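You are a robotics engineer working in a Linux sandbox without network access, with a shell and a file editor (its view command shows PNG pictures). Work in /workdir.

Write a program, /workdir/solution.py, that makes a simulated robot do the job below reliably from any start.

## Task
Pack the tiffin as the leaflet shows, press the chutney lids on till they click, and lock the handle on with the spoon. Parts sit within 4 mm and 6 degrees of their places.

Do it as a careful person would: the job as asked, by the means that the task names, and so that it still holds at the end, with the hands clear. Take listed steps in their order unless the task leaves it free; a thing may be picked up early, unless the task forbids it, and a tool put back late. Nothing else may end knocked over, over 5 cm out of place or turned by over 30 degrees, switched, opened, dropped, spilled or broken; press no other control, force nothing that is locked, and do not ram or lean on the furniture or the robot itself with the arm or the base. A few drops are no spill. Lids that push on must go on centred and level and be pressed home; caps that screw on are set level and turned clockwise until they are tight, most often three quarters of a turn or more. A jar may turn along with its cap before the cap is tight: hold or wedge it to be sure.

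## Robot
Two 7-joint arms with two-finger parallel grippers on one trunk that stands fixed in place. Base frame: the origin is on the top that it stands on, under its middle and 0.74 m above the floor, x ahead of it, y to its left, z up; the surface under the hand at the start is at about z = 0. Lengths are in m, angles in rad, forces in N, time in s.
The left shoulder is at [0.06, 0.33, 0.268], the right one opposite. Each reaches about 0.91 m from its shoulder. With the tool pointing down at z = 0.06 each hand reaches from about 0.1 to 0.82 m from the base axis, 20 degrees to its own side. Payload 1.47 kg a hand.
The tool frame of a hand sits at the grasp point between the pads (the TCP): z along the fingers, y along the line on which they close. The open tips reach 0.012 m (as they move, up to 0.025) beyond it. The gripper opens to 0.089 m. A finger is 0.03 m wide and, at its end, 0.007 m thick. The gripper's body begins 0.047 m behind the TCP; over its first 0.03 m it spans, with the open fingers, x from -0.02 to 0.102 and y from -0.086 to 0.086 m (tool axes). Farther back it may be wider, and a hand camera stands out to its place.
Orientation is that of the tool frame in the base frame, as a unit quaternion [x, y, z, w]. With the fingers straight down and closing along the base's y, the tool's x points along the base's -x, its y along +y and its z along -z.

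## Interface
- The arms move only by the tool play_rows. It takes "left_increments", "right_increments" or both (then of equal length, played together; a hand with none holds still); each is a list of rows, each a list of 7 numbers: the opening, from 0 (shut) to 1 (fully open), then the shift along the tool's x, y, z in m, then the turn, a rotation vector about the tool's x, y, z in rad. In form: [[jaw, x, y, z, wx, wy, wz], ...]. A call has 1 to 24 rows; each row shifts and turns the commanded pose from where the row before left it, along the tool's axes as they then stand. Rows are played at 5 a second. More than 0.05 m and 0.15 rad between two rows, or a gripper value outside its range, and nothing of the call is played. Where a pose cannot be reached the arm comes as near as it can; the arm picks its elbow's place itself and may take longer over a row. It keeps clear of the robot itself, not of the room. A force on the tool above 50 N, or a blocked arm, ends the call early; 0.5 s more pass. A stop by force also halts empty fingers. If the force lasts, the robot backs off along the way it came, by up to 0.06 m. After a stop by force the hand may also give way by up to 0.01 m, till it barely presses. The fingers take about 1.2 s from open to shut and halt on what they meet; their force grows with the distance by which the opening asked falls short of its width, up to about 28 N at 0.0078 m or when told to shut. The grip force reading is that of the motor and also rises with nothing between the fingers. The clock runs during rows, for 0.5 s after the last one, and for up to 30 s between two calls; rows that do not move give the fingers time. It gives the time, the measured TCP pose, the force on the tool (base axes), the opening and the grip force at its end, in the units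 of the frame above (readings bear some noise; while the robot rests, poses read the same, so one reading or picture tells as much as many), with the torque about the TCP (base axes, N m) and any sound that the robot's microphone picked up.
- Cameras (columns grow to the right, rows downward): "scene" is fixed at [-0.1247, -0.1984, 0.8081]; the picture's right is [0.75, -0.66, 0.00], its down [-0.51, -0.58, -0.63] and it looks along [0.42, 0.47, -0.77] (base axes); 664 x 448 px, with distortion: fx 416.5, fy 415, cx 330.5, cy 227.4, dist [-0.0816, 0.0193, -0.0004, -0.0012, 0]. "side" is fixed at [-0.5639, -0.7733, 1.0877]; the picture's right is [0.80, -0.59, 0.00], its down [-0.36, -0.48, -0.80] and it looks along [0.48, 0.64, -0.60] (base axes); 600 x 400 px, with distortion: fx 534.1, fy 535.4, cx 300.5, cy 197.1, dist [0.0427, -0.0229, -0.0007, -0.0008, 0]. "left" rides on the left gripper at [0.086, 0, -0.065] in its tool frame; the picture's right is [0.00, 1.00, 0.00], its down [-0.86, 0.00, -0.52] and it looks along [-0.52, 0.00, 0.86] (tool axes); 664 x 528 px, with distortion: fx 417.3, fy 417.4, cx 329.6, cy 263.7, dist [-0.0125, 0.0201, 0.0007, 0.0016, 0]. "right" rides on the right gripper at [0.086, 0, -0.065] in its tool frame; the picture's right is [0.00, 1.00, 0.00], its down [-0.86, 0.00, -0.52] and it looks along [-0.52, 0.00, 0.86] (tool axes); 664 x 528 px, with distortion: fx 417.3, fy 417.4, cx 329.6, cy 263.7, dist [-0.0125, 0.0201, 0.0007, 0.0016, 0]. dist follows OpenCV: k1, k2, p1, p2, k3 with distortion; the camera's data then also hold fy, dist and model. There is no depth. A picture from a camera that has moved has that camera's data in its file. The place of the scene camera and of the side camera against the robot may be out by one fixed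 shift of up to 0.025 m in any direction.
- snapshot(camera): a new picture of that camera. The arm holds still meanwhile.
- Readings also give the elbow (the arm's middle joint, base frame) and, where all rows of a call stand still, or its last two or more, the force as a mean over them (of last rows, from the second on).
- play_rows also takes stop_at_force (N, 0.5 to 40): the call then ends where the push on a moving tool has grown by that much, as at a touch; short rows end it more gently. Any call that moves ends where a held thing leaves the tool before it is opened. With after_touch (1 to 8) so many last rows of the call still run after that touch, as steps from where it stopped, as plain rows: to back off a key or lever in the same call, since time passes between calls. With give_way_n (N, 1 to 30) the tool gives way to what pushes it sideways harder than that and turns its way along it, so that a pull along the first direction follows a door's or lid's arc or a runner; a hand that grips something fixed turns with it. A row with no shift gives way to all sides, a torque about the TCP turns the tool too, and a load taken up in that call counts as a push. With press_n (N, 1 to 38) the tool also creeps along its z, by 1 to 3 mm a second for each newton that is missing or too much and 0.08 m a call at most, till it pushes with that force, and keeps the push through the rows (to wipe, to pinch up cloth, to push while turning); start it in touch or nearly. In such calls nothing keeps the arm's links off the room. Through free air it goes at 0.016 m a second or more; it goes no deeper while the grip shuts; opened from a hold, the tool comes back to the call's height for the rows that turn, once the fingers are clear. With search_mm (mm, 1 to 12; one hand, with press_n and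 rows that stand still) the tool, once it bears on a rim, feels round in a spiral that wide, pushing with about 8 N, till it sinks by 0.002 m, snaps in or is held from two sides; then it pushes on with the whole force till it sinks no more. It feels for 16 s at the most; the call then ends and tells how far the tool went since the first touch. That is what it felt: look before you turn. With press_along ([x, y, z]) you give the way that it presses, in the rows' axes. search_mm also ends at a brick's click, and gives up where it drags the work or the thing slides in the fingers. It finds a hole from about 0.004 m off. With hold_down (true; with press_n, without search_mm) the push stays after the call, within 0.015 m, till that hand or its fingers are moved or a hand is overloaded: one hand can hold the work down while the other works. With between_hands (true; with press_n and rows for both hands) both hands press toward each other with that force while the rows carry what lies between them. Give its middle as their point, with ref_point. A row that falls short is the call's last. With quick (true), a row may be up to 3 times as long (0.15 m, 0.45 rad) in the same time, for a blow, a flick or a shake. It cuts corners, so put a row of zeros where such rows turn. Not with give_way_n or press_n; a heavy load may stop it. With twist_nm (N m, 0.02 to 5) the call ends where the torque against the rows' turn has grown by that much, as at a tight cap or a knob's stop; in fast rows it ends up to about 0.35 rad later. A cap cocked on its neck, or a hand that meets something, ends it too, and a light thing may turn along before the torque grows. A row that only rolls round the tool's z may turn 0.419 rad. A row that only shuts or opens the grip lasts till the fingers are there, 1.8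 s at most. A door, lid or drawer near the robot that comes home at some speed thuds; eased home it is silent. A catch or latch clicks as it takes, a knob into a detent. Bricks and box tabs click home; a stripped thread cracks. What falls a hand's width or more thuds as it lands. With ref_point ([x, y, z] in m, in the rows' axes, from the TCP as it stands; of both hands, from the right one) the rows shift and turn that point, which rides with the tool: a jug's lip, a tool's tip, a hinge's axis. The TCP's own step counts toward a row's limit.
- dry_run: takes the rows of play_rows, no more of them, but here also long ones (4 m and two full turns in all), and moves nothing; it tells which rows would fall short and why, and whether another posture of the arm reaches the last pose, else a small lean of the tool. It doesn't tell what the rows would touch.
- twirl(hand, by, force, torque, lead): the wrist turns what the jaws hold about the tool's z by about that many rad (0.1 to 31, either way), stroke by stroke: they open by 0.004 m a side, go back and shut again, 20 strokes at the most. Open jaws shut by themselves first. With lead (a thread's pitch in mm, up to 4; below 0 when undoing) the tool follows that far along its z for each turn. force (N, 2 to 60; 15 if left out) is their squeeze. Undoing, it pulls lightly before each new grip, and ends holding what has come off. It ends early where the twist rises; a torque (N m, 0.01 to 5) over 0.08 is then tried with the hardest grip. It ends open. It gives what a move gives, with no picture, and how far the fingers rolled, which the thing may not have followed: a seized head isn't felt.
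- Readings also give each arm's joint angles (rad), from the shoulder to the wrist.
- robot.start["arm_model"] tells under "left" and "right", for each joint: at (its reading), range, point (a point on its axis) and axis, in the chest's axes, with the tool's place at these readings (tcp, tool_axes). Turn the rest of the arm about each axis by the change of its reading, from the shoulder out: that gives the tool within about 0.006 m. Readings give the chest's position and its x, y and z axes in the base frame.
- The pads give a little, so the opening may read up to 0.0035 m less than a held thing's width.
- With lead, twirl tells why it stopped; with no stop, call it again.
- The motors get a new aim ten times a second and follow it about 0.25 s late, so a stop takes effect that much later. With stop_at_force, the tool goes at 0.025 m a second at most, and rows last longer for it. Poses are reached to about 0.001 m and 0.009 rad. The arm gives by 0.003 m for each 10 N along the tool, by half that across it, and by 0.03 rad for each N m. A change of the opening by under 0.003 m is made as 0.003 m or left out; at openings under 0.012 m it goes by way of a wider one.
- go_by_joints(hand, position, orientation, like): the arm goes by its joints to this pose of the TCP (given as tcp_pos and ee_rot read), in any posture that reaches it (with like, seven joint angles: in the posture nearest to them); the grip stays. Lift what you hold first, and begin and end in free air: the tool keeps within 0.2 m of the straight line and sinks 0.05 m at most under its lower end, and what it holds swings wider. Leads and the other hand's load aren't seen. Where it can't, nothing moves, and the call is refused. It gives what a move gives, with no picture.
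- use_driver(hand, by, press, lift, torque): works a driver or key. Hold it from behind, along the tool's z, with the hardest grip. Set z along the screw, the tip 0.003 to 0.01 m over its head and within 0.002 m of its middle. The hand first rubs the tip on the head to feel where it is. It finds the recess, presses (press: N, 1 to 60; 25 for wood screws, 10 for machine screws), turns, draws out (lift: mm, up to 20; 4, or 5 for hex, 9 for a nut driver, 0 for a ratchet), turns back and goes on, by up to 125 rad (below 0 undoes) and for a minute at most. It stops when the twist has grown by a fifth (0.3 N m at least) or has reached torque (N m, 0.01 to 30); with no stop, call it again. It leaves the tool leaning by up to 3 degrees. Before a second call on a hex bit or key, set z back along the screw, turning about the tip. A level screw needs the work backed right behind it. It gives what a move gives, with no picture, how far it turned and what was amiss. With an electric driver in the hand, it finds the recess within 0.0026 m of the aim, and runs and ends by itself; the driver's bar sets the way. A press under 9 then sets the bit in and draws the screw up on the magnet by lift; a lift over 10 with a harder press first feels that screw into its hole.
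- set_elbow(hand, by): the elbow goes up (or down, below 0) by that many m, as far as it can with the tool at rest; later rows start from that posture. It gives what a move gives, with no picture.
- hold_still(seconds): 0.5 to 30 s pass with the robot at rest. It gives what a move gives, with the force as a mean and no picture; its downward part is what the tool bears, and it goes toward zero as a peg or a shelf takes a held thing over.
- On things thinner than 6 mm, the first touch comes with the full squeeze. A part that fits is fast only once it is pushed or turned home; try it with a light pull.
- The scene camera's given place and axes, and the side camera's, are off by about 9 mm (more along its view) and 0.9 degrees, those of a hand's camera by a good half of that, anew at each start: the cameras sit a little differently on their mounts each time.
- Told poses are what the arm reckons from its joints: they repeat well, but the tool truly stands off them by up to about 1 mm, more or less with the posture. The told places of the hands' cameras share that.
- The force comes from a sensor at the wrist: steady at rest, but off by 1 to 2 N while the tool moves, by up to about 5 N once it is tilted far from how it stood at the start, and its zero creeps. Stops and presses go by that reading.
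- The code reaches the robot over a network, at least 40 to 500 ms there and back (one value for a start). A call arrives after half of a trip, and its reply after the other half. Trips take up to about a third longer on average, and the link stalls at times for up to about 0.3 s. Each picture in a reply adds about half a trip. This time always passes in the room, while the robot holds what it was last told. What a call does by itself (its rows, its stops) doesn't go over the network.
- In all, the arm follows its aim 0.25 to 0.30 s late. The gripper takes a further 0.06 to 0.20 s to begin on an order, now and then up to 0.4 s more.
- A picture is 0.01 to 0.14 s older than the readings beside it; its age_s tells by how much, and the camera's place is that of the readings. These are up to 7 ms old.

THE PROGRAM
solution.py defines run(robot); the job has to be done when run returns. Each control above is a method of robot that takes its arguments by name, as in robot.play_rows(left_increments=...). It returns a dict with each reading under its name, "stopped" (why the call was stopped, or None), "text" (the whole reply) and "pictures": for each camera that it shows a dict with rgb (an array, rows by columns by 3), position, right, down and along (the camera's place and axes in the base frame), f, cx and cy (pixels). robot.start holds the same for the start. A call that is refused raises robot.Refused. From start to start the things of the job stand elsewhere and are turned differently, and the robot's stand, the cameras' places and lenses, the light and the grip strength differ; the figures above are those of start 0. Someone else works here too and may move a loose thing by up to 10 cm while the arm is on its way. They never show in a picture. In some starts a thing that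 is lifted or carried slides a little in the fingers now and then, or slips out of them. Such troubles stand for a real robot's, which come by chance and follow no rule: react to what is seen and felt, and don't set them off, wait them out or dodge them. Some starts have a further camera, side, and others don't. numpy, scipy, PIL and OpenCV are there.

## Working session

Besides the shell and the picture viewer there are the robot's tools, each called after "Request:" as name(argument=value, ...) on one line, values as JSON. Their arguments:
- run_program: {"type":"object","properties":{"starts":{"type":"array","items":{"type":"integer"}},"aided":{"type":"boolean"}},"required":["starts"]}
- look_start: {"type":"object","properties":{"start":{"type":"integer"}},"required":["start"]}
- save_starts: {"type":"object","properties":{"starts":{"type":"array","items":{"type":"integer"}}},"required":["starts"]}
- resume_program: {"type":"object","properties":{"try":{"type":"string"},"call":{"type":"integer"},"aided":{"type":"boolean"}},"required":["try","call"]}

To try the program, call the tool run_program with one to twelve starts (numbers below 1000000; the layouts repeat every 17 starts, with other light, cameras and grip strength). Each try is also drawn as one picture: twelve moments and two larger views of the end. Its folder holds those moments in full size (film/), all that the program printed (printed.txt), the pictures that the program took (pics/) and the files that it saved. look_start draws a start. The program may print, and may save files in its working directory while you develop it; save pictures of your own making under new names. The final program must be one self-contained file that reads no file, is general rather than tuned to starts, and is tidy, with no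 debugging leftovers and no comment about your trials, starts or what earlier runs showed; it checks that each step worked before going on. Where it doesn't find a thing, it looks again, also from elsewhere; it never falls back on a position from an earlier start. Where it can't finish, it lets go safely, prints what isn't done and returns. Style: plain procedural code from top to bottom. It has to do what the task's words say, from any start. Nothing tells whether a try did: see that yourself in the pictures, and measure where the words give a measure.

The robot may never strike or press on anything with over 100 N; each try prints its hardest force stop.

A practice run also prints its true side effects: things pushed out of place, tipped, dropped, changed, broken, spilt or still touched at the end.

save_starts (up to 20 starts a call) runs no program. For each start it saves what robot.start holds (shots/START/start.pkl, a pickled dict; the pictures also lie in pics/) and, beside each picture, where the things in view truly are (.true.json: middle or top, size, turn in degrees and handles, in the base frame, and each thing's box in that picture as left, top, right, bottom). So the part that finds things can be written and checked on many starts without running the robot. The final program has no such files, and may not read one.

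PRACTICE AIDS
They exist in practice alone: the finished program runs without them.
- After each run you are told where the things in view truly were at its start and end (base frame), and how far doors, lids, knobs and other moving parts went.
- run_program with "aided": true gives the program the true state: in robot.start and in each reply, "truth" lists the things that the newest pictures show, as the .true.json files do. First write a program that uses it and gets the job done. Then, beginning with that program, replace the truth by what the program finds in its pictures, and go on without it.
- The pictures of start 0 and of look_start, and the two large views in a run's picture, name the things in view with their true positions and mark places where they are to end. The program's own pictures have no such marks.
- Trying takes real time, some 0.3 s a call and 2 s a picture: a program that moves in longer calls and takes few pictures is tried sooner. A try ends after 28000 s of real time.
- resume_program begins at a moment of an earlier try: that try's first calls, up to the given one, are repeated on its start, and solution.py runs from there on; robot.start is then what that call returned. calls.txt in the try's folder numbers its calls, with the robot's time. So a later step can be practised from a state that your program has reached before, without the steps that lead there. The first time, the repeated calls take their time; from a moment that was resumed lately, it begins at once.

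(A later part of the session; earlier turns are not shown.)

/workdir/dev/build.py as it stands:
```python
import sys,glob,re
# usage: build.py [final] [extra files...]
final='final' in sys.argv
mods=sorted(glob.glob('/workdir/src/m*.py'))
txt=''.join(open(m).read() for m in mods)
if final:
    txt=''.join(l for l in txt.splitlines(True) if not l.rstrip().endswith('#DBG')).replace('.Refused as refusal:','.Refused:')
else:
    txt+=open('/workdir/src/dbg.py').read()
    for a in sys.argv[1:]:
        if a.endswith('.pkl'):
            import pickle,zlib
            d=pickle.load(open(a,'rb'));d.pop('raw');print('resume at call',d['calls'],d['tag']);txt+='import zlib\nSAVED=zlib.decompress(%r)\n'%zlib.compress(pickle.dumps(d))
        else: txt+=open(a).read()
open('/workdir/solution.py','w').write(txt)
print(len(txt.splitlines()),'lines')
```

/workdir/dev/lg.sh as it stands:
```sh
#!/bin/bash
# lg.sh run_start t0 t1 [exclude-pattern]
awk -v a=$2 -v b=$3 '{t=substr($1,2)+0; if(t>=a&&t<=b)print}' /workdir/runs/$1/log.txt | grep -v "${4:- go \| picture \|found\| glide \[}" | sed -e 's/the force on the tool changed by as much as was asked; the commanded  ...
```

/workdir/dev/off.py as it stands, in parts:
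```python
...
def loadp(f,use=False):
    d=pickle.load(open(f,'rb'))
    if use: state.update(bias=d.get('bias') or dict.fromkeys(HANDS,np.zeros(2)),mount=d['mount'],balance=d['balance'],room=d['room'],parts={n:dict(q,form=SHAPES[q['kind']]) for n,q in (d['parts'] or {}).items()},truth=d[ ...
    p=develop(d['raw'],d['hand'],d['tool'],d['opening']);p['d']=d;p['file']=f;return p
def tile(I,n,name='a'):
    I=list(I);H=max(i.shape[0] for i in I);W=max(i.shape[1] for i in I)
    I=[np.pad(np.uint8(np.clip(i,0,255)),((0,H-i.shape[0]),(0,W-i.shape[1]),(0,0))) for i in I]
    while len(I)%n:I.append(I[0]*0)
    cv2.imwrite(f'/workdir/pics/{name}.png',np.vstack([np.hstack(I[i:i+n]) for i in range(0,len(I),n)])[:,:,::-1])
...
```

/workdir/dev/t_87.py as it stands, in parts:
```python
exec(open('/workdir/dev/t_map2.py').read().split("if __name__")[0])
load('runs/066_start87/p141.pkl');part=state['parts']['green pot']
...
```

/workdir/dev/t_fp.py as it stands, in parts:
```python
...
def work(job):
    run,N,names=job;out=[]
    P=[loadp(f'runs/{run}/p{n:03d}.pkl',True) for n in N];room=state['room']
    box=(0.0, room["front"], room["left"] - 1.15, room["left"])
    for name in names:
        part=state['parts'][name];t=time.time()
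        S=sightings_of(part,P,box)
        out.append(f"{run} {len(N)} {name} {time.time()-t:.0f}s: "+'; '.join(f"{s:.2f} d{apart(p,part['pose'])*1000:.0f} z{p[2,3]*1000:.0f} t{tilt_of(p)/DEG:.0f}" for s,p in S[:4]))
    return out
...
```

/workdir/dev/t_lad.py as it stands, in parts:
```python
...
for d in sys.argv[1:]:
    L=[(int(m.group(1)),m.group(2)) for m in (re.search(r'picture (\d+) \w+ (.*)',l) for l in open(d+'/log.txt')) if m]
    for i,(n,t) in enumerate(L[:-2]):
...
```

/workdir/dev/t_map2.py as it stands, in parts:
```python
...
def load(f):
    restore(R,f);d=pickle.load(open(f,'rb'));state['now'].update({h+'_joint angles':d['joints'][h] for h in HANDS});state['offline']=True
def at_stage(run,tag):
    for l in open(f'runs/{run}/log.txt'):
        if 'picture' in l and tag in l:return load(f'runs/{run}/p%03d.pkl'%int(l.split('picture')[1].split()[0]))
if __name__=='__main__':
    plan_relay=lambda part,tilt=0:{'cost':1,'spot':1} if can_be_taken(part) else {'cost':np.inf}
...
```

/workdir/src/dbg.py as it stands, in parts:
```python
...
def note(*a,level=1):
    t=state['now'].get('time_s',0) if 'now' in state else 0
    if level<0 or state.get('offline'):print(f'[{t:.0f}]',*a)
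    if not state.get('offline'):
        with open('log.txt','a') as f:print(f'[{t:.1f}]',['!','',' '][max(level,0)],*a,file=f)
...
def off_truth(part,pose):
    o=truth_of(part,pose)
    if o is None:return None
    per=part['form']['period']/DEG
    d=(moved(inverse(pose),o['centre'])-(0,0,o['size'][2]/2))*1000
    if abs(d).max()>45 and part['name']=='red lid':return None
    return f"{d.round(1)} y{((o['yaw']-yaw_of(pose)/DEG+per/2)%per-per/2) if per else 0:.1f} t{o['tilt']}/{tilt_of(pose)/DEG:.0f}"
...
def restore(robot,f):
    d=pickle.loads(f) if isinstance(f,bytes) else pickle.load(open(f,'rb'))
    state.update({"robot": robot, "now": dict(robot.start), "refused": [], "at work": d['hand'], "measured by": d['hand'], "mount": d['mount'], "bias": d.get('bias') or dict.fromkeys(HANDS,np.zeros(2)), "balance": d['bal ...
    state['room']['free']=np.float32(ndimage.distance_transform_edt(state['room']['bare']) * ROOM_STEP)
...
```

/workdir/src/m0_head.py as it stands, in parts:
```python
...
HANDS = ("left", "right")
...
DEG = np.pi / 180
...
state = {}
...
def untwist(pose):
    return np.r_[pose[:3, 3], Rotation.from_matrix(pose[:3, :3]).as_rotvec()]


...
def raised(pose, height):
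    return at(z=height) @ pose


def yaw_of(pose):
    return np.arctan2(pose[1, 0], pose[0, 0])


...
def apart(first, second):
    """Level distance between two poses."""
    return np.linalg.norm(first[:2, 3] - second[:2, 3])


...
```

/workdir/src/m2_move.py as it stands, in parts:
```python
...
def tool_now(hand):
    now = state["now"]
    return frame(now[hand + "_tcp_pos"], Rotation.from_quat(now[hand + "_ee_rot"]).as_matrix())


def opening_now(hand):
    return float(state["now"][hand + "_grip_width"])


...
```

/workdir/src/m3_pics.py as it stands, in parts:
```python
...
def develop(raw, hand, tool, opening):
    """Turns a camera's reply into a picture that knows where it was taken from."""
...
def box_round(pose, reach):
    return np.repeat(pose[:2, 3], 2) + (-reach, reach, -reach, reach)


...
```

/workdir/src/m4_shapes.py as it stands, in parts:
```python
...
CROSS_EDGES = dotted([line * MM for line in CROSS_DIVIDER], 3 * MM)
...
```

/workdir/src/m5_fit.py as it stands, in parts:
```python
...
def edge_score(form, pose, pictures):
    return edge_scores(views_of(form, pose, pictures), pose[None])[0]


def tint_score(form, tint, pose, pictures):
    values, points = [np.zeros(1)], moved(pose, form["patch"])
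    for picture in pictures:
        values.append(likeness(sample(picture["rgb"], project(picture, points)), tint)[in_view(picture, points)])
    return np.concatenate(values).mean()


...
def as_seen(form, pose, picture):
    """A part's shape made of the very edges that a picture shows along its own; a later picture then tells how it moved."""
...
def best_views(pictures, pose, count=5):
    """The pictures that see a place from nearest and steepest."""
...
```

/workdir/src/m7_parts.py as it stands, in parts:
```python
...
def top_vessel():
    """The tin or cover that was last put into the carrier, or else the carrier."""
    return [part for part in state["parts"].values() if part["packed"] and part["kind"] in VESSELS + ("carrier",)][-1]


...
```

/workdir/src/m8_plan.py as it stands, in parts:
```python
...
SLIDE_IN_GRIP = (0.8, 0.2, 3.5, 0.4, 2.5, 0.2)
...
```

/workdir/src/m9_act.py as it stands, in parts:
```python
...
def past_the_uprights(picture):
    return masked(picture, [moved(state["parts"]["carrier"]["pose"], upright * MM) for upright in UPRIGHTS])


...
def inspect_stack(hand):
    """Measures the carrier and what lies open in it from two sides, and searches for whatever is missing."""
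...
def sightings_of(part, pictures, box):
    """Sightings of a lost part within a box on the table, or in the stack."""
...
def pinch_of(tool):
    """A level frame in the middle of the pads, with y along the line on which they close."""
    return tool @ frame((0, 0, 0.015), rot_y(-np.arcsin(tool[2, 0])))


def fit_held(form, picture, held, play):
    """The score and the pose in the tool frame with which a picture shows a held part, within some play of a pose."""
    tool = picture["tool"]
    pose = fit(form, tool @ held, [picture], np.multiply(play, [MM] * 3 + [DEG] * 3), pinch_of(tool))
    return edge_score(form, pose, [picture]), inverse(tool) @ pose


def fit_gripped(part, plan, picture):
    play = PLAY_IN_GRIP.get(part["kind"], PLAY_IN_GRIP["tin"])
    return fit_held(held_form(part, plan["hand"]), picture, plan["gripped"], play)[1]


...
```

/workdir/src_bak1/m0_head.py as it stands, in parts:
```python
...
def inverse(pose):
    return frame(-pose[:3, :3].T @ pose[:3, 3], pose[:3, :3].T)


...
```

```bash
cd /workdir; grep -n "SHOVED\|FAILED\|left the tool\|lowered\|search\b" runs/068_start93/log.txt | grep -v picture | cut -c1-190 | sed 's/  */ /g'; T=$(grep "plan cover" runs/068_start93/log.txt | head -1 | sed 's/\[\([0-9]*\).*/\1/'); dev/lg.sh 068_start93 $((T-12)) $((T+75)) " go \| route " | head -60
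```

```text
160:[277.9] lowered lower tin [0. 0.] 0.8 at [-0. -0.3] lead [0.9 1.2 0.4] [-0.2 0.1 0.6] [0.05, -0.03, 0.02]
210:[358.2] lowered first roll [0. 0.] -0.1 at [-0.2 -0.1] lead [-0.5 -0.3 1.1] [ 0.1 -0.3 0.1] [0.06, 0.03, 0.0]
274:[472.8] lowered second roll [0. 0.] 0.6 at [0.2 0.1] lead [-0. 0.3 -0.4] [ 0.2 -0.4 0.1] [0.08, 0.03, 0.01]
361:[632.5] lowered middle tin [0. 0.] -0.1 at [ 0. -0.5] lead [-0.5 -0.3 0.1] [0.6 0.2 0.6] [-0.09, 0.03, 0.0]
406:[712.9] lowered red pot [0. 0.] -0.3 at [ 0.4 -0.5] lead [-0.4 0.1 -0.2] [0.4 0.8 0.7] [-0.12, 0.08, 0.01]
450:[779.4] lowered green pot [0. 0.] -0.4 at [-0.5 -0.4] lead [-0.4 -0.1 0.4] [0.4 1.1 0.7] [-0.14, 0.1, 0.01]
521:[875.7] lowered red lid [0. 0.] 1.5 at [-0.3 -0.4] lead [ 0. -0. -0.7] [-0.1 -0.5 0.9] [0.09, -0.03, 0.01]
551:[918.0] SHOVED tomato chutney pot [-1. -3. 0.] play_rows
573:[953.0] SHOVED tomato chutney pot [1. 2. 0.] play_rows
621:[1028.7] lowered green lid [0. 0.] 6.5 at [ 0.4 -0.1] lead [ 0.1 0.3 -0.4] [-0.1 -0.8 0.5] [0.1, -0.01, 0.01]
627:[1033.9] lowered green lid [0.8 0. ] 6.9 at [0.4 0.1] lead [-0. 0.5 -0. ] [-0.2 -0.4 0.4] [0.05, -0.01, 0.01]
634:[1040.3] lowered green lid [-0.6 0.5] 6.3 at [ 0.4 -0.1] lead [ 0. 0.3 -0.2] [-0.2 -0.5 0.8] [0.06, -0.06, 0.01]
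640:[1047.4] lowered green lid [ 0.2 -0.8] 2.0 at [0.1 0.1] lead [-0. 0.8 -0.5] [ 0.1 -0.4 1. ] [0.07, 0.01, 0.01]
669:[1089.3] SHOVED mint chutney pot [ 0. -2. 0.] play_rows
729:[1190.7] lowered upper tin [0. 0.] 0.5 at [-1. 0.1] lead [-0.2 0.1 -0.2] [1. 0.5 0.9] [-0.12, 0.21, 0.01]
732:[1193.3] SHOVED tiffin carrier [0. 4. 0.] play_rows
733:[1193.3] SHOVED mint chutney pot [0. 5. 0.] play_rows
734:[1193.3] SHOVED tomato chutney pot [-1. 4. 0.] play_rows
802:[1303.8] lowered first laddu [0. 0.] -0.1 at [ 0.3 -0.4] lead [0.3 0.2 0.5] [1.3 1.2 0.1] [-0.18, 0.22, 0.01]
870:[1407.6] lowered second laddu [0. 0.] -0.2 at [-0.1 0.1] lead [-0. 0.4 0.5] [ 1.1 1.1 -0.2] [-0.18, 0.19, 0.01]
968:[1557.4] lowered third laddu [0. 0.] -0.5 at [0. 0.3] lead [-0.2 -0.2 0.1] [ 1.5 1.4 -0.4] [-0.22, 0.25, 0.02]
1103:[1773.3] lowered fourth laddu [0. 0.] 0.2 at [ 0.1 -0.3] lead [-0.2 -0.2 0.1] [ 1.2 1.4 -0.8] [-0.23, 0.2, 0.02]
1144:[1927.0] said play_rows stopped in row 21 (left hand): the held thing left the tool; the commanded pose is now the measured one
1159:[1941.1] ! FAILED cover [ 55.3 115.5 -136.6] y-87.0 t0/0
1186:[1968.1] ! search cover 0 0.91 [0.338 0.2217 0.0009] 0 [ 0.7 0. -0.9] y0.4 t0/0
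1218:[2036.0] lowered cover [0. 0.] 0.3 at [-0.2 -0.3] lead [ 0. 0.1 -1.1] [ 0.9 1.3 -0.6] [-0.21, 0.1, 0.02]
1260:[2104.6] lowered handle [0. 0.] -0.8 at [0.3 0.6] lead [-0.2 -0.4 -0.4] [ 1.2 1.2 -0.6] [-0.19, 0.18, 0.01]
[1885.5] picture 147 left inspect
[1891.1] picture 148 left inspect
[1891.1] track carrier 0.74 moved [ 0.1 0. 0.1 0. -0. 2.4] true [ 0.4 -0.5 -0.1] y0.0 t0/0 inspect
[1891.1] track upper tin 0.91 moved [-0. -0. -0.1 0. 0. -2.6] true [ 0. -0.7 -0.9] y-0.1 t0/0 inspect
[1891.1] track first laddu 0.81 moved [-0.1 0.2 -0. -0. 0. 0. ] true [ 0.1 -0.1 -2.4] y0.0 t35/0 inspect
[1891.1] track second laddu 0.77 moved [ 0. 0. 0. -0. -0. -0.] true [-0.3 -0. -2.4] y0.0 t35/0 inspect
[1891.1] track third laddu 0.83 moved [-0. -0.1 0. 0. -0. -0. ] true [-0.4 -0.4 -2.4] y0.0 t39/0 inspect
[1891.1] track fourth laddu 0.78 moved [ 0.1 0. 0. -0. -0. -0. ] true [ 0.1 -0.6 -2.4] y0.0 t35/0 inspect
[1891.1] plan cover 1.4 left [ 0.3236 -0.4643 -0. 2.488 -0. 1.1179 1.8119] [ 0.9121 -0.3896 0. 2.4294 -0. 1.1018 -2.2653] False
[1911.4] glide [376.3 223.9 92.3] [ 0.2 -0.3 1.1 5.8 2.6 0.9] [ 1.2 1.3 -1. ] 0.022
[1912.4] picture 149 left pick cover
[1912.4] track cover 0.83 moved [-0.1 -0.8 0. -0. 0. 2.4] true [ 0. 0.3 -0.8] y-0.4 t0/0 pick cover
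[1914.0] glide [377.1 223.6 71.3] [ 0.3 -0.4 0.7 5.8 2.6 3.4] [ 1. 1.3 -0.7] 0.022
[1917.2] glide [377.3 223.4 36.9] [-0.2 -0.4 0.6 5.8 2.6 3.4] [ 1.2 1.2 -0.9] 0.022
[1917.2] pick miss [-0.2 -0.4 0. ]
[1920.4] grip 0.0 0.0044 24.4 [ 1.2 1.2 -0.8]
[1921.2] glide [377.3 223.4 42.9] [ 0.1 -0.7 -0. -0.2 -5.7 3.4] [ 1.1 1.2 -1.6] 0.0044
[1922.3] picture 150 left pick cover
[1927.0] said play_rows stopped in row 21 (left hand): the held thing left the tool; the commanded pose is now the measured one
[1927.0] glide stop [ -0.5 0. -78.3] [ 0.8 1. -1.3]
[1935.2] glide [276.6 50.2 226.5] [-0. 0.1 -0.2 -4. -1.9 -1.8] [ 1.2 1.2 -0.7] 0.0
[1936.3] picture 151 left hold cover
[1936.3] hold cover -0.06 0.02 slid [ 0.1 -0.1 0.3 -2.4 -57.1 0.2] true [ -55.1 -114.5 -192.1] y-87.1 t0/0 0.0
[1937.2] glide [276.6 50.2 229.5] [-0.2 0.3 -0.4 -4. -1.9 -1.8] [ 1. 1.2 -0.8] 0.0
[1938.0] glide [276.6 50.2 229.5] [-0.3 0.2 -0.3 -4. -1.9 -1.8] [ 1. 1.3 -1. ] 0.0
[1939.1] picture 152 left hold cover
[1939.1] hold cover -0.03 0.04 slid [ 0.5 0. 3.7 6.3 -94.5 -0.7] true [ -54.8 -114.3 -195.1] y-87.1 t0/0 0.0
[1940.0] glide [276.6 50.2 232.5] [-0.2 0.4 -0.3 -4. -1.9 -1.8] [ 1.2 1.2 -0.7] 0.0
[1941.1] picture 153 left failed
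[1941.1] ! FAILED cover [ 55.3 115.5 -136.6] y-87.0 t0/0
[1943.6] glide [276.6 50.2 235.5] [-0.1 -0. -0.4 -4. -1.9 -1.8] [ 1.1 1.4 -0.9] 0.014
[1947.0] picture 154 left inspect
[1952.5] picture 155 left inspect
[1952.5] track cover 0.32 moved [ 1. -0.3 -0. 0. 0. 27.9] true [ 57.5 114.3 -136.6] y-88.6 t0/0 inspect
[1952.5] track carrier 0.78 moved [-0. 0. 0. 0. -0. 0.6] true [ 0.4 -0.5 -0.2] y0.0 t0/0 inspect
[1952.5] track upper tin 0.92 moved [ 0. -0. -0.1 -0. 0. -1.2] true [ 0. -0.6 -0.8] y-0.0 t0/0 inspect
[1952.5] track first laddu 0.8 moved [-0.1 -0.5 0. 0. 0. 0. ] true [ 0.1 0.5 -2.3] y0.0 t35/0 inspect
[1952.5] track second laddu 0.78 moved [ 0.1 0.1 0. 0. -0. -0. ] true [-0.4 -0.1 -2.3] y0.0 t35/0 inspect
[1952.5] track third laddu 0.83 moved [-0.1 0.1 0. 0. -0. -0. ] true [-0.3 -0.5 -2.3] y0.0 t39/0 inspect
[1952.5] track fourth laddu 0.79 moved [ 0.1 0.1 0. -0. -0. -0. ] true [-0. -0.7 -2.3] y0.0 t35/0 inspect
[1956.2] picture 156 left search
[1960.7] picture 157 left search
[1964.3] picture 158 left search
```

```bash
cd /workdir; grep "laddu" runs/068_start92/log.txt | grep "seen\|no way\| plan " | cut -c1-140 | sed 's/  */ /g'; echo; grep "track.*laddu.*inspect" runs/068_start92/log.txt | tail -8 | cut -c1-150 | sed 's/  */ /g'; sed -n 1085,1135p runs/067_start93/calls.txt | tr '\n' ';'
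```

```text
[1309.9] plan first laddu 2.3 left [ 1.2328 0.7013 -0. 1.0469 -0. 1.3933 2.0182] [ 0.9546 -0.133 0. 2.1902 0. 1.08
[1430.3] ! first laddu l seen [0.2 0.4] true [-0.5 0.6 -1.5] y0.0 t35/0
[1430.3] plan second laddu 3.3 left [ 1.0241 1.2188 0.7802 0.6492 -0.7286 1.4417 2.2526] [ 0.9803 -0.2894 0. 2.3419 -0. 1.0
[1539.1] ! second laddu l seen [-0.7 -0.4] true [-0.5 -0.6 -1.5] y0.0 t35/0
[1539.1] plan third laddu 6.5 right [-2.6752 0.6428 2.7652 2.5718 2.9018 -1.1883 -2.1052] [ 0.1886 0.5452 1.0969 1.6272 2.6394 -1.2
[1558.2] plan third laddu 6.1 right [-2.6752 0.6428 2.7652 2.5718 2.9018 -1.1883 -2.1052] [ 0.185 0.5433 1.0988 1.6304 2.6405 -1.2
[1573.5] plan third laddu 6.3 right [ 2.2861 0.6486 -2.7708 2.5763 -2.9036 -1.1903 -2.7393] [ 1.6784 0.5433 -1.0988 1.6304 -2.6405 -1.2
[1651.3] ! third laddu r seen [374.8 -84.4] true [43.5 0.6 -1.5] y0.0 t35/0
[1651.3] plan third laddu 6.3 right [ 2.2864 0.6473 -2.7696 2.5753 -2.9032 -1.1899 -2.738 ] [ 1.6772 0.5444 -1.0977 1.6284 -2.6398 -1.2
[1793.0] ! third laddu r seen [-2.7 -4.5] true [-3.3 -4.7 -1.5] y0.0 t35/0
[1793.0] plan third laddu 7.1 right [ 0.9369 -0.162 0. 2.1958 0. 1.1078 2.3957] [ 0.9322 -0.1681 0. 2.2019 -0. 1.1
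[1838.8] ! third laddu r seen [-2.7 1.9] true [-2.8 2.3 -1.5] y0.0 t35/0
[1838.8] plan third laddu 3.9 right [ 0.9305 -0.1543 0. 2.188 0. 1.1079 2.835 ] [ 0.9273 -0.1634 0. 2.1972 -0. 1.1
[1888.2] ! third laddu r seen [-0.2 1.4] true [ 0.2 2.5 -1.5] y0.0 t39/0
[1888.2] plan fourth laddu 5.1 left [1.3265 0.5706 0. 1.2581 0. 1.3129 2.6355] [ 1.0222 -0.2148 0. 2.2722 -0. 1.0842 2.
[1906.8] plan fourth laddu 4.7 left [1.3265 0.5706 0. 1.2581 0. 1.3129 2.6355] [ 1.0208 -0.2158 0. 2.2732 -0. 1.0842 2.
[1918.8] plan fourth laddu 4.9 left [ 1.7408 0.6529 -0.6369 1.246 0.3784 1.3598 2.4355] [ 1.0208 -0.2158 0. 2.2732 -0. 1.0
[1925.3] plan fourth laddu 4.9 left [ 0.9122 0.6529 0.6369 1.246 -0.3784 1.3598 2.8355] [ 1.0208 -0.2158 0. 2.2732 -0. 1.0
[1931.7] plan fourth laddu 5.2 left [ 0.7018 0.9836 1.2664 1.1018 -0.9182 1.5986 1.4586] [ 1.0208 -0.2158 0. 2.2732 -0. 1.0
[2114.1] ! fourth laddu l seen [0.8 0.6] true [ 0.5 1.5 -1.5] y0.0 t35/0

[2114.1] track first laddu 0.79 moved [ 0.1 -0.1 0. -0. 0. 0. ] true [-0.4 -0.1 -0.8] y0.0 t35/0 inspect
[2114.1] track second laddu 0.81 moved [-0.1 -0.1 0. 0. 0. 0. ] true [-0.5 0.2 -0.8] y0.0 t35/0 inspect
[2114.1] track third laddu 0.79 moved [-0.1 0.1 0. -0. 0. 0. ] true [ 0.3 -0.3 -0.8] y0.0 t39/0 inspect
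[2114.1] track fourth laddu 0.77 moved [0.5 0.5 0. 0. 0. 0. ] true [-0.2 -0.2 -0.8] y0.0 t35/0 inspect
[2214.6] track first laddu 0.78 moved [ 0.1 0.1 0. -0. -0. 0. ] true [-0.4 -0.1 -1. ] y0.0 t35/0 inspect
[2214.6] track second laddu 0.8 moved [0. 0.1 0. 0. 0. 0. ] true [-0.4 0.3 -1. ] y0.0 t35/0 inspect
[2214.6] track third laddu 0.8 moved [ 0.1 -0. 0. -0. 0. -0. ] true [ 0.3 -0.1 -1. ] y0.0 t39/0 inspect
[2214.6] track fourth laddu 0.77 moved [-0. 0.1 0. 0. -0. -0. ] true [-0.2 -0.2 -1. ] y0.0 t35/0 inspect
1085 1943.2 s go_by_joints;1086 1944.3 s hold_still;1087 1944.3 s snapshot;1088 1948.7 s go_by_joints;1089 1949.8 s hold_still;1090 1949.8 s snapshot;1091 1980.7 s hold_still;1092 2011.2 s hold_still;1093 2041.8 s hold_still;1094 2042.6 s go_by_joints;1095 2043.6 s hold_still;1096 2043.7 s snapshot;1097 2048.1 s go_by_joints;1098 2049.1 s hold_still;1099 2049.2 s snapshot;1100 2051.3 s play_rows;1101 2057.2 s go_by_joints;1102 2057.3 s dry_run;1103 2062.6 s go_by_joints;1104 2062.6 s dry_run;1105 2068.3 s play_rows;1106 2069.3 s play_rows;1107 2070.3 s hold_still;1108 2070.4 s snapshot;1109 2071.9 s play_rows;1110 2075.1 s play_rows;1111 2076.5 s play_rows;1112 2078.3 s play_rows;1113 2079.3 s play_rows;1114 2080.3 s hold_still;1115 2080.4 s snapshot;1116 2085.9 s play_rows;1117 2088.9 s play_rows;1118 2094.2 s go_by_joints;1119 2095.0 s play_rows;1120 2096.1 s hold_still;1121 2096.1 s snapshot;1122 2097.0 s play_rows;1123 2098.2 s play_rows;1124 2099.6 s play_rows;1125 2101.9 s play_rows;1126 2103.0 s hold_still;1127 2103.1 s snapshot;1128 2105.2 s play_rows;1129 2106.6 s play_rows;1130 2107.8 s play_rows;1131 2111.0 s play_rows;1132 2112.0 s hold_still;1133 2112.1 s snapshot;1134 2114.2 s play_rows;1135 2115.8 s play_rows;
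```

```bash
cd /workdir; cat > solution.py <<'E'
import pickle
def run(robot):
    pickle.dump(dict(robot.start),open('start.pkl','wb'))
    s=robot.start;print(s['time_s'],s['left_tcp_pos'],s['left_ee_rot'],s['left_grip_width'],list(s.get('pictures',{})))
    r=robot.snapshot(camera='left');pickle.dump(dict(r),open('snap.pkl','wb'))
    for o in r.get('truth') or []:
        if o['name'].startswith(('shallow','tiffin','four')):print(o['name'],o['centre'],o['yaw'],o['tilt'])
E
```

```text
(no output)
```

Request:
resume_program(try="067_start93", call=1115, aided=true)

```text
start 93: the program ran to its end; ended at 2081 s after 1 calls; force stops 0; side effects: tiffin lid is still touched; picture: runs/069_start93/film.png
truly, at the start (base frame, m): tiffin carrier middle [0.279, 0.103, 0.09], turned 179.0 degrees; two-part tiffin tin middle [0.216, 0.269, 0.025], turned 24.0 degrees; two-part tiffin tin middle [0.318, 0.476, 0.025], turned 31.0 degrees; four-part tiffin tin middle [0.511, 0.455, 0.025], turned 4.0 degrees; shallow tiffin cover middle [0.434, 0.219, 0.009], turned -95.0 degrees; carrying handle middle [0.447, 0.069, 0.025], turned 2.0 degrees; locking spoon middle [0.432, -0.176, 0.019], turned -75.0 degrees; cheela roll middle [0.299, -0.033, 0.015], turned -2.0 degrees; cheela roll middle [0.299, -0.093, 0.015], turned 3.0 degrees; laddu middle [0.268, -0.152, 0.019], turned 90.0 degrees; laddu middle [0.268, -0.214, 0.019], turned 160.0 degrees; laddu middle [0.33, -0.152, 0.019], turned -130.0 degrees; laddu middle [0.33, -0.214, 0.019], turned -60.0 degrees; mint chutney pot middle [0.463, -0.018, 0.014], turned 101.0 degrees; tomato chutney pot middle [0.114, -0.112, 0.014], turned 87.0 degrees; chutney pot lid middle [0.555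, -0.243, 0.005], turned -139.0 degrees
truly, at the end (base frame, m): tiffin carrier middle [0.279, 0.108, 0.09], turned 179.0 degrees; two-part tiffin tin middle [0.279, 0.108, 0.029], turned -1.0 degrees; two-part tiffin tin middle [0.279, 0.108, 0.073], turned -1.0 degrees; four-part tiffin tin middle [0.279, 0.109, 0.117], turned -1.0 degrees; shallow tiffin cover middle [0.434, 0.218, 0.015], turned -95.0 degrees; carrying handle middle [0.447, 0.069, 0.025], turned 2.0 degrees; locking spoon middle [0.432, -0.176, 0.019], turned -75.0 degrees; cheela roll middle [0.279, 0.128, 0.021], turned 178.0 degrees; cheela roll middle [0.278, 0.089, 0.021], turned 179.0 degrees; laddu middle [0.258, 0.131, 0.112], turned 47.0 degrees; laddu middle [0.3, 0.087, 0.112], turned -14.0 degrees; laddu middle [0.302, 0.13, 0.112], turned 50.0 degrees; laddu middle [0.256, 0.086, 0.112], turned -80.0 degrees; mint chutney pot middle [0.277, 0.078, 0.068], turned 54.0 degrees; tomato chutney pot middle [0.279, 0.137, 0.068], turned -4.0 degrees; chutney pot lid middle [0.279, 0.137, 0.08], turned -58.0 degrees
2080.4 [0.3766, 0.2237, 0.043] [0.736, 0.677, -0.001, 0.0] 0.0044 ['left']
tiffin carrier [0.279, 0.108, 0.09] 179.0 0
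four-part tiffin tin [0.279, 0.109, 0.117] -1.0 0
shallow tiffin cover [0.434, 0.218, 0.015] -95.0 0
```

Request:
resume_program(try="067_start93", call=1121, aided=true)

```text
start 93: the program ran to its end; ended at 2096 s after 1 calls; force stops 0; side effects: tiffin lid is still touched; picture: runs/070_start93/film.png
truly, at the start (base frame, m): tiffin carrier middle [0.279, 0.103, 0.09], turned 179.0 degrees; two-part tiffin tin middle [0.216, 0.269, 0.025], turned 24.0 degrees; two-part tiffin tin middle [0.318, 0.476, 0.025], turned 31.0 degrees; four-part tiffin tin middle [0.511, 0.455, 0.025], turned 4.0 degrees; shallow tiffin cover middle [0.434, 0.219, 0.009], turned -95.0 degrees; carrying handle middle [0.447, 0.069, 0.025], turned 2.0 degrees; locking spoon middle [0.432, -0.176, 0.019], turned -75.0 degrees; cheela roll middle [0.299, -0.033, 0.015], turned -2.0 degrees; cheela roll middle [0.299, -0.093, 0.015], turned 3.0 degrees; laddu middle [0.268, -0.152, 0.019], turned 90.0 degrees; laddu middle [0.268, -0.214, 0.019], turned 160.0 degrees; laddu middle [0.33, -0.152, 0.019], turned -130.0 degrees; laddu middle [0.33, -0.214, 0.019], turned -60.0 degrees; mint chutney pot middle [0.463, -0.018, 0.014], turned 101.0 degrees; tomato chutney pot middle [0.114, -0.112, 0.014], turned 87.0 degrees; chutney pot lid middle [0.555, -0.243, 0.005], turned -139.0 degrees
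truly, at the end (base frame, m): tiffin carrier middle [0.279, 0.108, 0.09], turned 179.0 degrees; two-part tiffin tin middle [0.279, 0.108, 0.029], turned -1.0 degrees; two-part tiffin tin middle [0.279, 0.108, 0.073], turned -1.0 degrees; four-part tiffin tin middle [0.279, 0.109, 0.117], turned -1.0 degrees; shallow tiffin cover middle [0.279, 0.108, 0.194], turned -1.0 degrees; carrying handle middle [0.447, 0.069, 0.025], turned 2.0 degrees; locking spoon middle [0.432, -0.176, 0.019], turned -75.0 degrees; laddu middle [0.258, 0.131, 0.112], turned 47.0 degrees; laddu middle [0.3, 0.087, 0.112], turned -14.0 degrees; laddu middle [0.302, 0.13, 0.112], turned 50.0 degrees; laddu middle [0.256, 0.086, 0.112], turned -80.0 degrees; melamine tray middle [0.299, -0.121, 0.006], turned -90.0 degrees; spoon rest middle [0.432, -0.176, 0.008], turned -75.0 degrees; chute cover middle [0.304, -0.876, 0.027], turned -90.0 degrees; tiffin leaflet middle [0.643, 0.114, 0.133], turned -90.0 degrees; crank middle [0.429, -0.932, 0.014], turned -90.0 degrees
2096.1 [0.2781, 0.0512, 0.2264] [0.011, 1.0, -0.001, 0.002] 0.0044 ['left']
tiffin carrier [0.279, 0.108, 0.09] 179.0 0
four-part tiffin tin [0.279, 0.109, 0.117] -1.0 0
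shallow tiffin cover [0.279, 0.108, 0.194] -1.0 3
tiffin leaflet [0.643, 0.114, 0.133] -90.0 0
```

```bash
cd /workdir; cp src_bak9/solution.py solution.py
```

```text
(no output)
```

```bash
cd /workdir; cat > dev/t_93.py <<'E'
exec(open('/workdir/dev/t_map2.py').read().split("if __name__")[0])
load('runs/068_start93/p150.pkl')
def pic(f):
    r=pickle.load(open(f,'rb'));state['now'].update({k:v for k,v in r.items() if k.startswith('left')});state['truth']=r['truth']
    return develop(r['pictures']['left'],'left',tool_now('left'),opening_now('left'))
part=state['parts']['cover'];A=pic('runs/069_start93/start.pkl');B=pic('runs/070_start93/start.pkl')
plan=dict(hand='left',gripped=inverse(A['tool'])@raised(part['pose'],.006),width=.0044,tight=0)
plan["seen"]=fit_gripped(part,plan,A);plan['form']=as_seen(part['form'],A['tool']@plan['seen'],A)
def report(P,form=None):
    view=past_the_uprights(P);tool=P['tool'];pinch=inverse(tool)@pinch_of(tool);out=[]
    for play in ([.15]*6,SLIDE_IN_GRIP,(0.8,0.2,3.5,2.5,2.5,0.2),(2,1,4,3,3,1)):
        s,slid=fit_held(form or plan['form'],view,plan['seen'],play);d=untwist(inverse(pinch)@slid@inverse(plan['seen'])@pinch)
        print(play,round(s,2),(d[:3]*1000).round(1),(d[3:]/DEG).round(1),off_truth(part,tool@slid@inverse(plan['seen'])@plan['gripped']));out.append(slid)
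    return out
if __name__=='__main__':
    S=report(B);print();report(B,part['form'])
    tile([A['raw'][::-1,::-1],B['raw'][::-1,::-1]],2)
E
python3 dev/t_93.py
```

```text
[0.15, 0.15, 0.15, 0.15, 0.15, 0.15] 0.37 [ 0.3 -0.1  0.3] [ 0.4 -0.2 -0.5] [-0.4  0.8 -4.4] y-0.5 t3/1
(0.8, 0.2, 3.5, 0.4, 2.5, 0.2) 0.5 [-0.6  0.1  4.4] [ 0.9  1.8 -0.4] [0.1 0.9 0.1] y-0.4 t3/2
(0.8, 0.2, 3.5, 2.5, 2.5, 0.2) 0.63 [-0.5  0.2  1.5] [ 3.   0.8 -0.3] [ 0.3  0.5 -0.6] y-0.2 t3/3
(2, 1, 4, 3, 3, 1) 0.64 [-0.5  0.2  1.5] [ 3.   0.8 -0.4] [ 0.3  0.5 -0.7] y-0.3 t3/3

[0.15, 0.15, 0.15, 0.15, 0.15, 0.15] 0.22 [0.4 0.1 0.2] [ 0.2 -0.  -0.3] [-0.4  1.  -4.8] y-0.2 t3/0
(0.8, 0.2, 3.5, 0.4, 2.5, 0.2) 0.49 [-0.3  0.1  4. ] [ 0.9  1.  -0.2] [ 0.3  0.9 -0.3] y-0.1 t3/1
(0.8, 0.2, 3.5, 2.5, 2.5, 0.2) 0.61 [-0.4  0.2  1.7] [ 2.8  0.7 -0.2] [ 0.3  0.5 -0.6] y-0.1 t3/3
(2, 1, 4, 3, 3, 1) 0.59 [-1.2  0.3  0.9] [ 2.8  1.4 -1.4] [-0.3  0.6 -1.4] y-1.3 t3/3
```

View /workdir/pics/a.png

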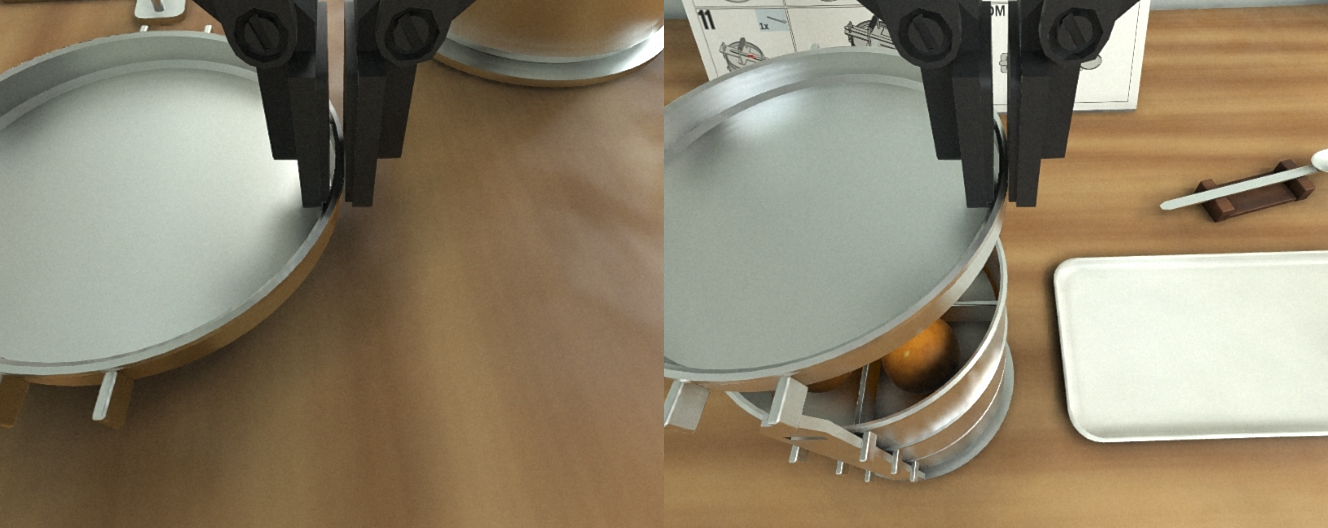

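```bash
cd /workdir; cat > dev/t_top.py <<'E'
exec(open('/workdir/dev/t_map2.py').read().split("if __name__")[0])
import re
def pairs(run):
    L=[int(re.search(r'picture (\d+)',l).group(1)) for l in open(f'runs/{run}/log.txt') if 'picture' in l and 'inspect' in l]
    return [(a,b) for a,b in zip(L[::2],L[1::2]) if b==a+1]
def search_pics(run):
    return [int(re.search(r'picture (\d+)',l).group(1)) for l in open(f'runs/{run}/log.txt') if 'picture' in l and 'search' in l]
if __name__=='__main__':
  for run in sys.argv[1:]:
    seen=set()
    for a,b in pairs(run):
        load(f'runs/{run}/p{b:03d}.pkl');key=sum(q['packed'] for q in state['parts'].values())
        if key in seen:continue
        seen.add(key);P=[loadp(f'runs/{run}/p{n:03d}.pkl') for n in (a,b)];top=top_vessel();true=top['pose'].copy()
        S=sightings_of(top,P,box_round(true,.14));s,p=max(S,key=lambda a:a[0],default=(0,true));V=best_views(P,true)
        print(run[-2:],key,top['name'],round(s,2),round(apart(p,true)*1000,1),round((yaw_of(inverse(true)@p)/DEG+90)%180-90),'edge %.2f tint %.2f cross %.2f'%(edge_score(top['form'],true,V),tint_score(top['form'],'steel',true,V),edge_score(dict(top['form'],edges=CROSS_EDGES,details=CROSS_EDGES[:0]),true,V)),flush=True)
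E
python3 dev/t_top.py 068_start93 > /tmp/a.txt & python3 dev/t_top.py 068_start92; wait; cat /tmp/a.txt
```

```text
92 1 carrier 0.82 0.4 0 edge 0.78 tint 0.97 cross 0.34
92 2 lower tin 0.87 0.2 1 edge 0.86 tint 0.97 cross -0.17
92 3 lower tin 0.89 1.0 0 edge 0.76 tint 0.67 cross -0.30
92 4 lower tin 0.54 2.2 -1 edge 0.63 tint 0.37 cross -0.43
92 5 middle tin 0.89 3.6 0 edge 0.50 tint 0.97 cross -0.13
92 6 middle tin 0.88 0.4 0 edge 0.84 tint 0.78 cross -0.17
92 7 middle tin 0.83 0.2 0 edge 0.88 tint 0.57 cross -0.21
92 8 middle tin 0.7 0.1 0 edge 0.88 tint 0.50 cross -0.15
92 9 middle tin 0.67 0.0 0 edge 0.88 tint 0.48 cross -0.10
92 10 upper tin 0.86 3.2 0 edge 0.53 tint 0.96 cross 0.79
92 11 upper tin 0.87 0.3 0 edge 0.84 tint 0.86 cross 0.83
92 12 upper tin 0.87 0.5 0 edge 0.83 tint 0.75 cross 0.90
92 13 upper tin 0.88 0.1 0 edge 0.87 tint 0.72 cross 0.92
92 14 upper tin 0.77 0.5 0 edge 0.81 tint 0.57 cross 0.78
92 15 cover 0.84 0.3 1 edge 0.81 tint 0.97 cross -0.13
92 16 cover 0.56 0.2 -3 edge 0.50 tint 0.97 cross 0.11
92 17 cover 0.53 0.2 -6 edge 0.50 tint 0.95 cross 0.20
93 1 carrier 0.75 0.4 0 edge 0.67 tint 0.98 cross 0.26
93 2 lower tin 0.88 0.2 0 edge 0.88 tint 0.98 cross -0.16
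93 3 lower tin 0.88 1.7 0 edge 0.71 tint 0.67 cross -0.31
93 4 lower tin 0.53 1.5 0 edge 0.71 tint 0.34 cross -0.47
93 5 middle tin 0.86 0.2 -1 edge 0.85 tint 0.97 cross -0.13
93 6 middle tin 0.86 0.1 0 edge 0.85 tint 0.77 cross -0.22
93 7 middle tin 0.78 0.3 1 edge 0.83 tint 0.56 cross -0.27
93 8 middle tin 0.75 0.2 0 edge 0.87 tint 0.54 cross -0.17
93 9 middle tin 0.72 0.3 0 edge 0.86 tint 0.52 cross -0.10
93 10 upper tin 0.81 5.4 0 edge 0.31 tint 0.96 cross 0.46
93 11 upper tin 0.85 0.3 0 edge 0.83 tint 0.87 cross 0.72
93 12 upper tin 0.83 0.6 0 edge 0.82 tint 0.79 cross 0.75
93 13 upper tin 0.84 0.5 0 edge 0.81 tint 0.70 cross 0.75
93 14 upper tin 0.81 0.4 0 edge 0.82 tint 0.59 cross 0.78
93 15 cover 0.81 1.6 0 edge 0.56 tint 0.97 cross -0.10
93 16 cover 0.56 0.2 -72 edge 0.52 tint 0.97 cross 0.27
93 17 cover 0.53 0.2 -50 edge 0.50 tint 0.98 cross 0.12
```

```bash
cd /workdir; sed -n 1262,1300p runs/067_start93/calls.txt | awk '{printf "%s:%s ",$1,substr($4,1,4)}'; echo; tail -n +1283 runs/067_start93/calls.txt | grep -c snapshot
cat > dev/x_93.py <<'E'

def run(robot):
    restore(robot,SAVED);state['at work']='left';state['jaw']['left']=.014;state['aim']={h:tool_now(h) for h in HANDS};state['calls']=0
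    state['parts']['cover']['lost']=True
    real=find_again
    def once(part,hand):
        note('find_again',part['name'],level=-1)
        state['n']=state.get('n',0)+1
        if state['n']>1:raise StopIteration
        return real(part,hand)
    globals()['find_again']=once
    try:print(inspect_stack('left'))
    except StopIteration:pass
E
python3 dev/build.py runs/068_start93/p150.pkl dev/x_93.py
```

```text
1262:play 1263:play 1264:play 1265:hold 1266:snap 1267:play 1268:play 1269:play 1270:hold 1271:snap 1272:play 1273:go_b 1274:go_b 1275:play 1276:play 1277:play 1278:play 1279:play 1280:play 1281:play 1282:go_b 1283:hold 1284:snap 1285:go_b 1286:hold 1287:snap 1288:go_b 1289:hold 1290:snap 1291:go_b 1292:hold 1293:snap 1294:go_b 1295:hold 1296:snap 1297:go_b 1298:hold 1299:snap 1300:go_b 
150
resume at call 1009 pick cover
2259 lines
```

Request:
resume_program(try="067_start93", call=1281, aided=true)

```text
start 93: the program ran to its end; ended at 2370 s after 18 calls; force stops 0; side effects: none; picture: runs/071_start93/film.png
truly, at the start (base frame, m): tiffin carrier middle [0.279, 0.103, 0.09], turned 179.0 degrees; two-part tiffin tin middle [0.216, 0.269, 0.025], turned 24.0 degrees; two-part tiffin tin middle [0.318, 0.476, 0.025], turned 31.0 degrees; four-part tiffin tin middle [0.511, 0.455, 0.025], turned 4.0 degrees; shallow tiffin cover middle [0.434, 0.219, 0.009], turned -95.0 degrees; carrying handle middle [0.447, 0.069, 0.025], turned 2.0 degrees; locking spoon middle [0.432, -0.176, 0.019], turned -75.0 degrees; cheela roll middle [0.299, -0.033, 0.015], turned -2.0 degrees; cheela roll middle [0.299, -0.093, 0.015], turned 3.0 degrees; laddu middle [0.268, -0.152, 0.019], turned 90.0 degrees; laddu middle [0.268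, -0.214, 0.019], turned 160.0 degrees; laddu middle [0.33, -0.152, 0.019], turned -130.0 degrees; laddu middle [0.33, -0.214, 0.019], turned -60.0 degrees; mint chutney pot middle [0.463, -0.018, 0.014], turned 101.0 degrees; tomato chutney pot middle [0.114, -0.112, 0.014], turned 87.0 degrees; chutney pot lid middle [0.555, -0.243, 0.005], turned -139.0 degrees
truly, at the end (base frame, m): tiffin carrier middle [0.278, 0.108, 0.09], turned 178.0 degrees; two-part tiffin tin middle [0.279, 0.108, 0.029], turned -2.0 degrees; two-part tiffin tin middle [0.279, 0.108, 0.073], turned -2.0 degrees; four-part tiffin tin middle [0.279, 0.108, 0.117], turned -2.0 degrees; shallow tiffin cover middle [0.438, 0.219, 0.009], turned -95.0 degrees; carrying handle middle [0.447, 0.069, 0.025], turned 2.0 degrees; locking spoon middle [0.432, -0.176, 0.019], turned -75.0 degrees; laddu middle [0.261, 0.131, 0.112], turned 40.0 degrees; laddu middle [0.302, 0.084, 0.112], turned -21.0 degrees; laddu middle [0.305, 0.13, 0.112], turned 42.0 degrees; laddu middle [0.255, 0.083, 0.112], turned -87.0 degrees; tiffin leaflet middle [0.643, 0.114, 0.133], turned -90.0 degrees; chute cover middle [0.304, -0.876, 0.027], turned -90.0 degrees; crank middle [0.429, -0.932, 0.014], turned -90.0 degrees; steel saucer middle [0.469, -0.806, 0.005], turned 90.0 degrees; crank grater base middle [0.304, -0.631, 0.044], turned -90.0 degrees
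[2350] find_again cover
True
```

```bash
cd /workdir; cp src_bak9/solution.py solution.py; dev/lg.sh 071_start93 0 9999 " go \| route \|picture" | head -30
```

```text
[2350.4] track cover 0.3 moved [-1.7 -0.8 -0. 0. 0. 33.8] true [ 160.9 112.5 -136.6] y85.1 t0/0 inspect
[2350.4] track carrier 0.69 moved [-0.2 0.7 -0.3 0. -0. 11.5] true [-0.5 -0.2 0.1] y-0.6 t0/0 inspect
[2350.4] track upper tin 0.9 moved [ 1.1 -1. 0.3 0. -0. -8.6] true [ 0.1 -0.3 -0.9] y-0.2 t0/0 inspect
[2350.4] track first laddu 0.8 moved [ 3.1 1.7 0. -0. 0. -0. ] true [ 0.1 -0.4 -2.4] y0.0 t35/0 inspect
[2350.4] track second laddu 0.76 moved [ 2.8 2.3 0. -0. 0. -0. ] true [-0.2 0.4 -2.4] y0.0 t35/0 inspect
[2350.4] track third laddu 0.82 moved [ 2.6 2.4 0. -0. 0. 0. ] true [ 0.1 -0.3 -2.4] y0.0 t35/0 inspect
[2350.4] track fourth laddu 0.8 moved [ 1.9 -1.1 0. 0. 0. 0. ] true [ 0.3 -0.1 -2.4] y0.0 t35/0 inspect
[2350.4] ! find_again cover
[2369.4] ! search cover 0 0.95 [0.4383 0.2194 0.001 ] 0 [-0.4 0.3 -1. ] y0.3 t0/0
```

```bash
cd /workdir; cat > solution.py <<'E'
import pickle
def run(robot):
    pickle.dump(dict(robot.start),open('start.pkl','wb'))
    s=robot.start;print(s['time_s'],s['left_tcp_pos'],s['left_ee_rot'],s['left_grip_width'],list(s.get('pictures',{})))
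E
```

```text
(no output)
```

Request:
resume_program(try="067_start93", call=1284, aided=true)

```text
start 93: the program ran to its end; ended at 2345 s after 0 calls; force stops 0; side effects: none; picture: runs/072_start93/film.png
truly, at the start (base frame, m): tiffin carrier middle [0.279, 0.103, 0.09], turned 179.0 degrees; two-part tiffin tin middle [0.216, 0.269, 0.025], turned 24.0 degrees; two-part tiffin tin middle [0.318, 0.476, 0.025], turned 31.0 degrees; four-part tiffin tin middle [0.511, 0.455, 0.025], turned 4.0 degrees; shallow tiffin cover middle [0.434, 0.219, 0.009], turned -95.0 degrees; carrying handle middle [0.447, 0.069, 0.025], turned 2.0 degrees; locking spoon middle [0.432, -0.176, 0.019], turned -75.0 degrees; cheela roll middle [0.299, -0.033, 0.015], turned -2.0 degrees; cheela roll middle [0.299, -0.093, 0.015], turned 3.0 degrees; laddu middle [0.268, -0.152, 0.019], turned 90.0 degrees; laddu middle [0.268, -0.214, 0.019], turned 160.0 degrees; laddu middle [0.33, -0.152, 0.019], turned -130.0 degrees; laddu middle [0.33, -0.214, 0.019], turned -60.0 degrees; mint chutney pot middle [0.463, -0.018, 0.014], turned 101.0 degrees; tomato chutney pot middle [0.114, -0.112, 0.014], turned 87.0 degrees; chutney pot lid middle [0.555, -0.243, 0.005], turned -139.0 degrees
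truly, at the end (base frame, m): tiffin carrier middle [0.278, 0.108, 0.09], turned 178.0 degrees; two-part tiffin tin middle [0.279, 0.108, 0.029], turned -2.0 degrees; two-part tiffin tin middle [0.279, 0.108, 0.073], turned -2.0 degrees; four-part tiffin tin middle [0.279, 0.108, 0.117], turned -2.0 degrees; shallow tiffin cover middle [0.438, 0.219, 0.009], turned -95.0 degrees; carrying handle middle [0.447, 0.069, 0.025], turned 2.0 degrees; locking spoon middle [0.432, -0.176, 0.019], turned -75.0 degrees; laddu middle [0.261, 0.131, 0.112], turned 40.0 degrees; laddu middle [0.302, 0.084, 0.112], turned -21.0 degrees; laddu middle [0.305, 0.13, 0.112], turned 42.0 degrees; laddu middle [0.255, 0.083, 0.112], turned -87.0 degrees; melamine tray middle [0.299, -0.121, 0.006], turned -90.0 degrees; chute cover middle [0.304, -0.876, 0.027], turned -90.0 degrees; tiffin leaflet middle [0.643, 0.114, 0.133], turned -90.0 degrees; spoon rest middle [0.432, -0.176, 0.008], turned -75.0 degrees; crank middle [0.429, -0.932, 0.014], turned -90.0 degrees
2344.9 [0.2794, 0.1066, 0.246] [0.716, 0.698, 0.0, 0.0] 0.014 ['left']
```

Request:
resume_program(try="067_start93", call=1287, aided=true)

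```text
start 93: the program ran to its end; ended at 2350 s after 0 calls; force stops 0; side effects: none; picture: runs/073_start93/film.png
truly, at the start (base frame, m): tiffin carrier middle [0.279, 0.103, 0.09], turned 179.0 degrees; two-part tiffin tin middle [0.216, 0.269, 0.025], turned 24.0 degrees; two-part tiffin tin middle [0.318, 0.476, 0.025], turned 31.0 degrees; four-part tiffin tin middle [0.511, 0.455, 0.025], turned 4.0 degrees; shallow tiffin cover middle [0.434, 0.219, 0.009], turned -95.0 degrees; carrying handle middle [0.447, 0.069, 0.025], turned 2.0 degrees; locking spoon middle [0.432, -0.176, 0.019], turned -75.0 degrees; cheela roll middle [0.299, -0.033, 0.015], turned -2.0 degrees; cheela roll middle [0.299, -0.093, 0.015], turned 3.0 degrees; laddu middle [0.268, -0.152, 0.019], turned 90.0 degrees; laddu middle [0.268, -0.214, 0.019], turned 160.0 degrees; laddu middle [0.33, -0.152, 0.019], turned -130.0 degrees; laddu middle [0.33, -0.214, 0.019], turned -60.0 degrees; mint chutney pot middle [0.463, -0.018, 0.014], turned 101.0 degrees; tomato chutney pot middle [0.114, -0.112, 0.014], turned 87.0 degrees; chutney pot lid middle [0.555, -0.243, 0.005], turned -139.0 degrees
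truly, at the end (base frame, m): tiffin carrier middle [0.278, 0.108, 0.09], turned 178.0 degrees; two-part tiffin tin middle [0.279, 0.108, 0.029], turned -2.0 degrees; two-part tiffin tin middle [0.279, 0.108, 0.073], turned -2.0 degrees; four-part tiffin tin middle [0.279, 0.108, 0.117], turned -2.0 degrees; shallow tiffin cover middle [0.438, 0.219, 0.009], turned -95.0 degrees; carrying handle middle [0.447, 0.069, 0.025], turned 2.0 degrees; locking spoon middle [0.432, -0.176, 0.019], turned -75.0 degrees; laddu middle [0.261, 0.131, 0.112], turned 40.0 degrees; laddu middle [0.302, 0.084, 0.112], turned -21.0 degrees; laddu middle [0.305, 0.13, 0.112], turned 42.0 degrees; laddu middle [0.255, 0.083, 0.112], turned -87.0 degrees; melamine tray middle [0.299, -0.121, 0.006], turned -90.0 degrees; chute cover middle [0.304, -0.876, 0.027], turned -90.0 degrees; tiffin leaflet middle [0.643, 0.114, 0.133], turned -90.0 degrees; spoon rest middle [0.432, -0.176, 0.008], turned -75.0 degrees; crank middle [0.429, -0.932, 0.014], turned -90.0 degrees
2350.4 [0.2794, 0.1099, 0.2465] [-0.698, 0.716, -0.001, 0.0] 0.014 ['left']
```

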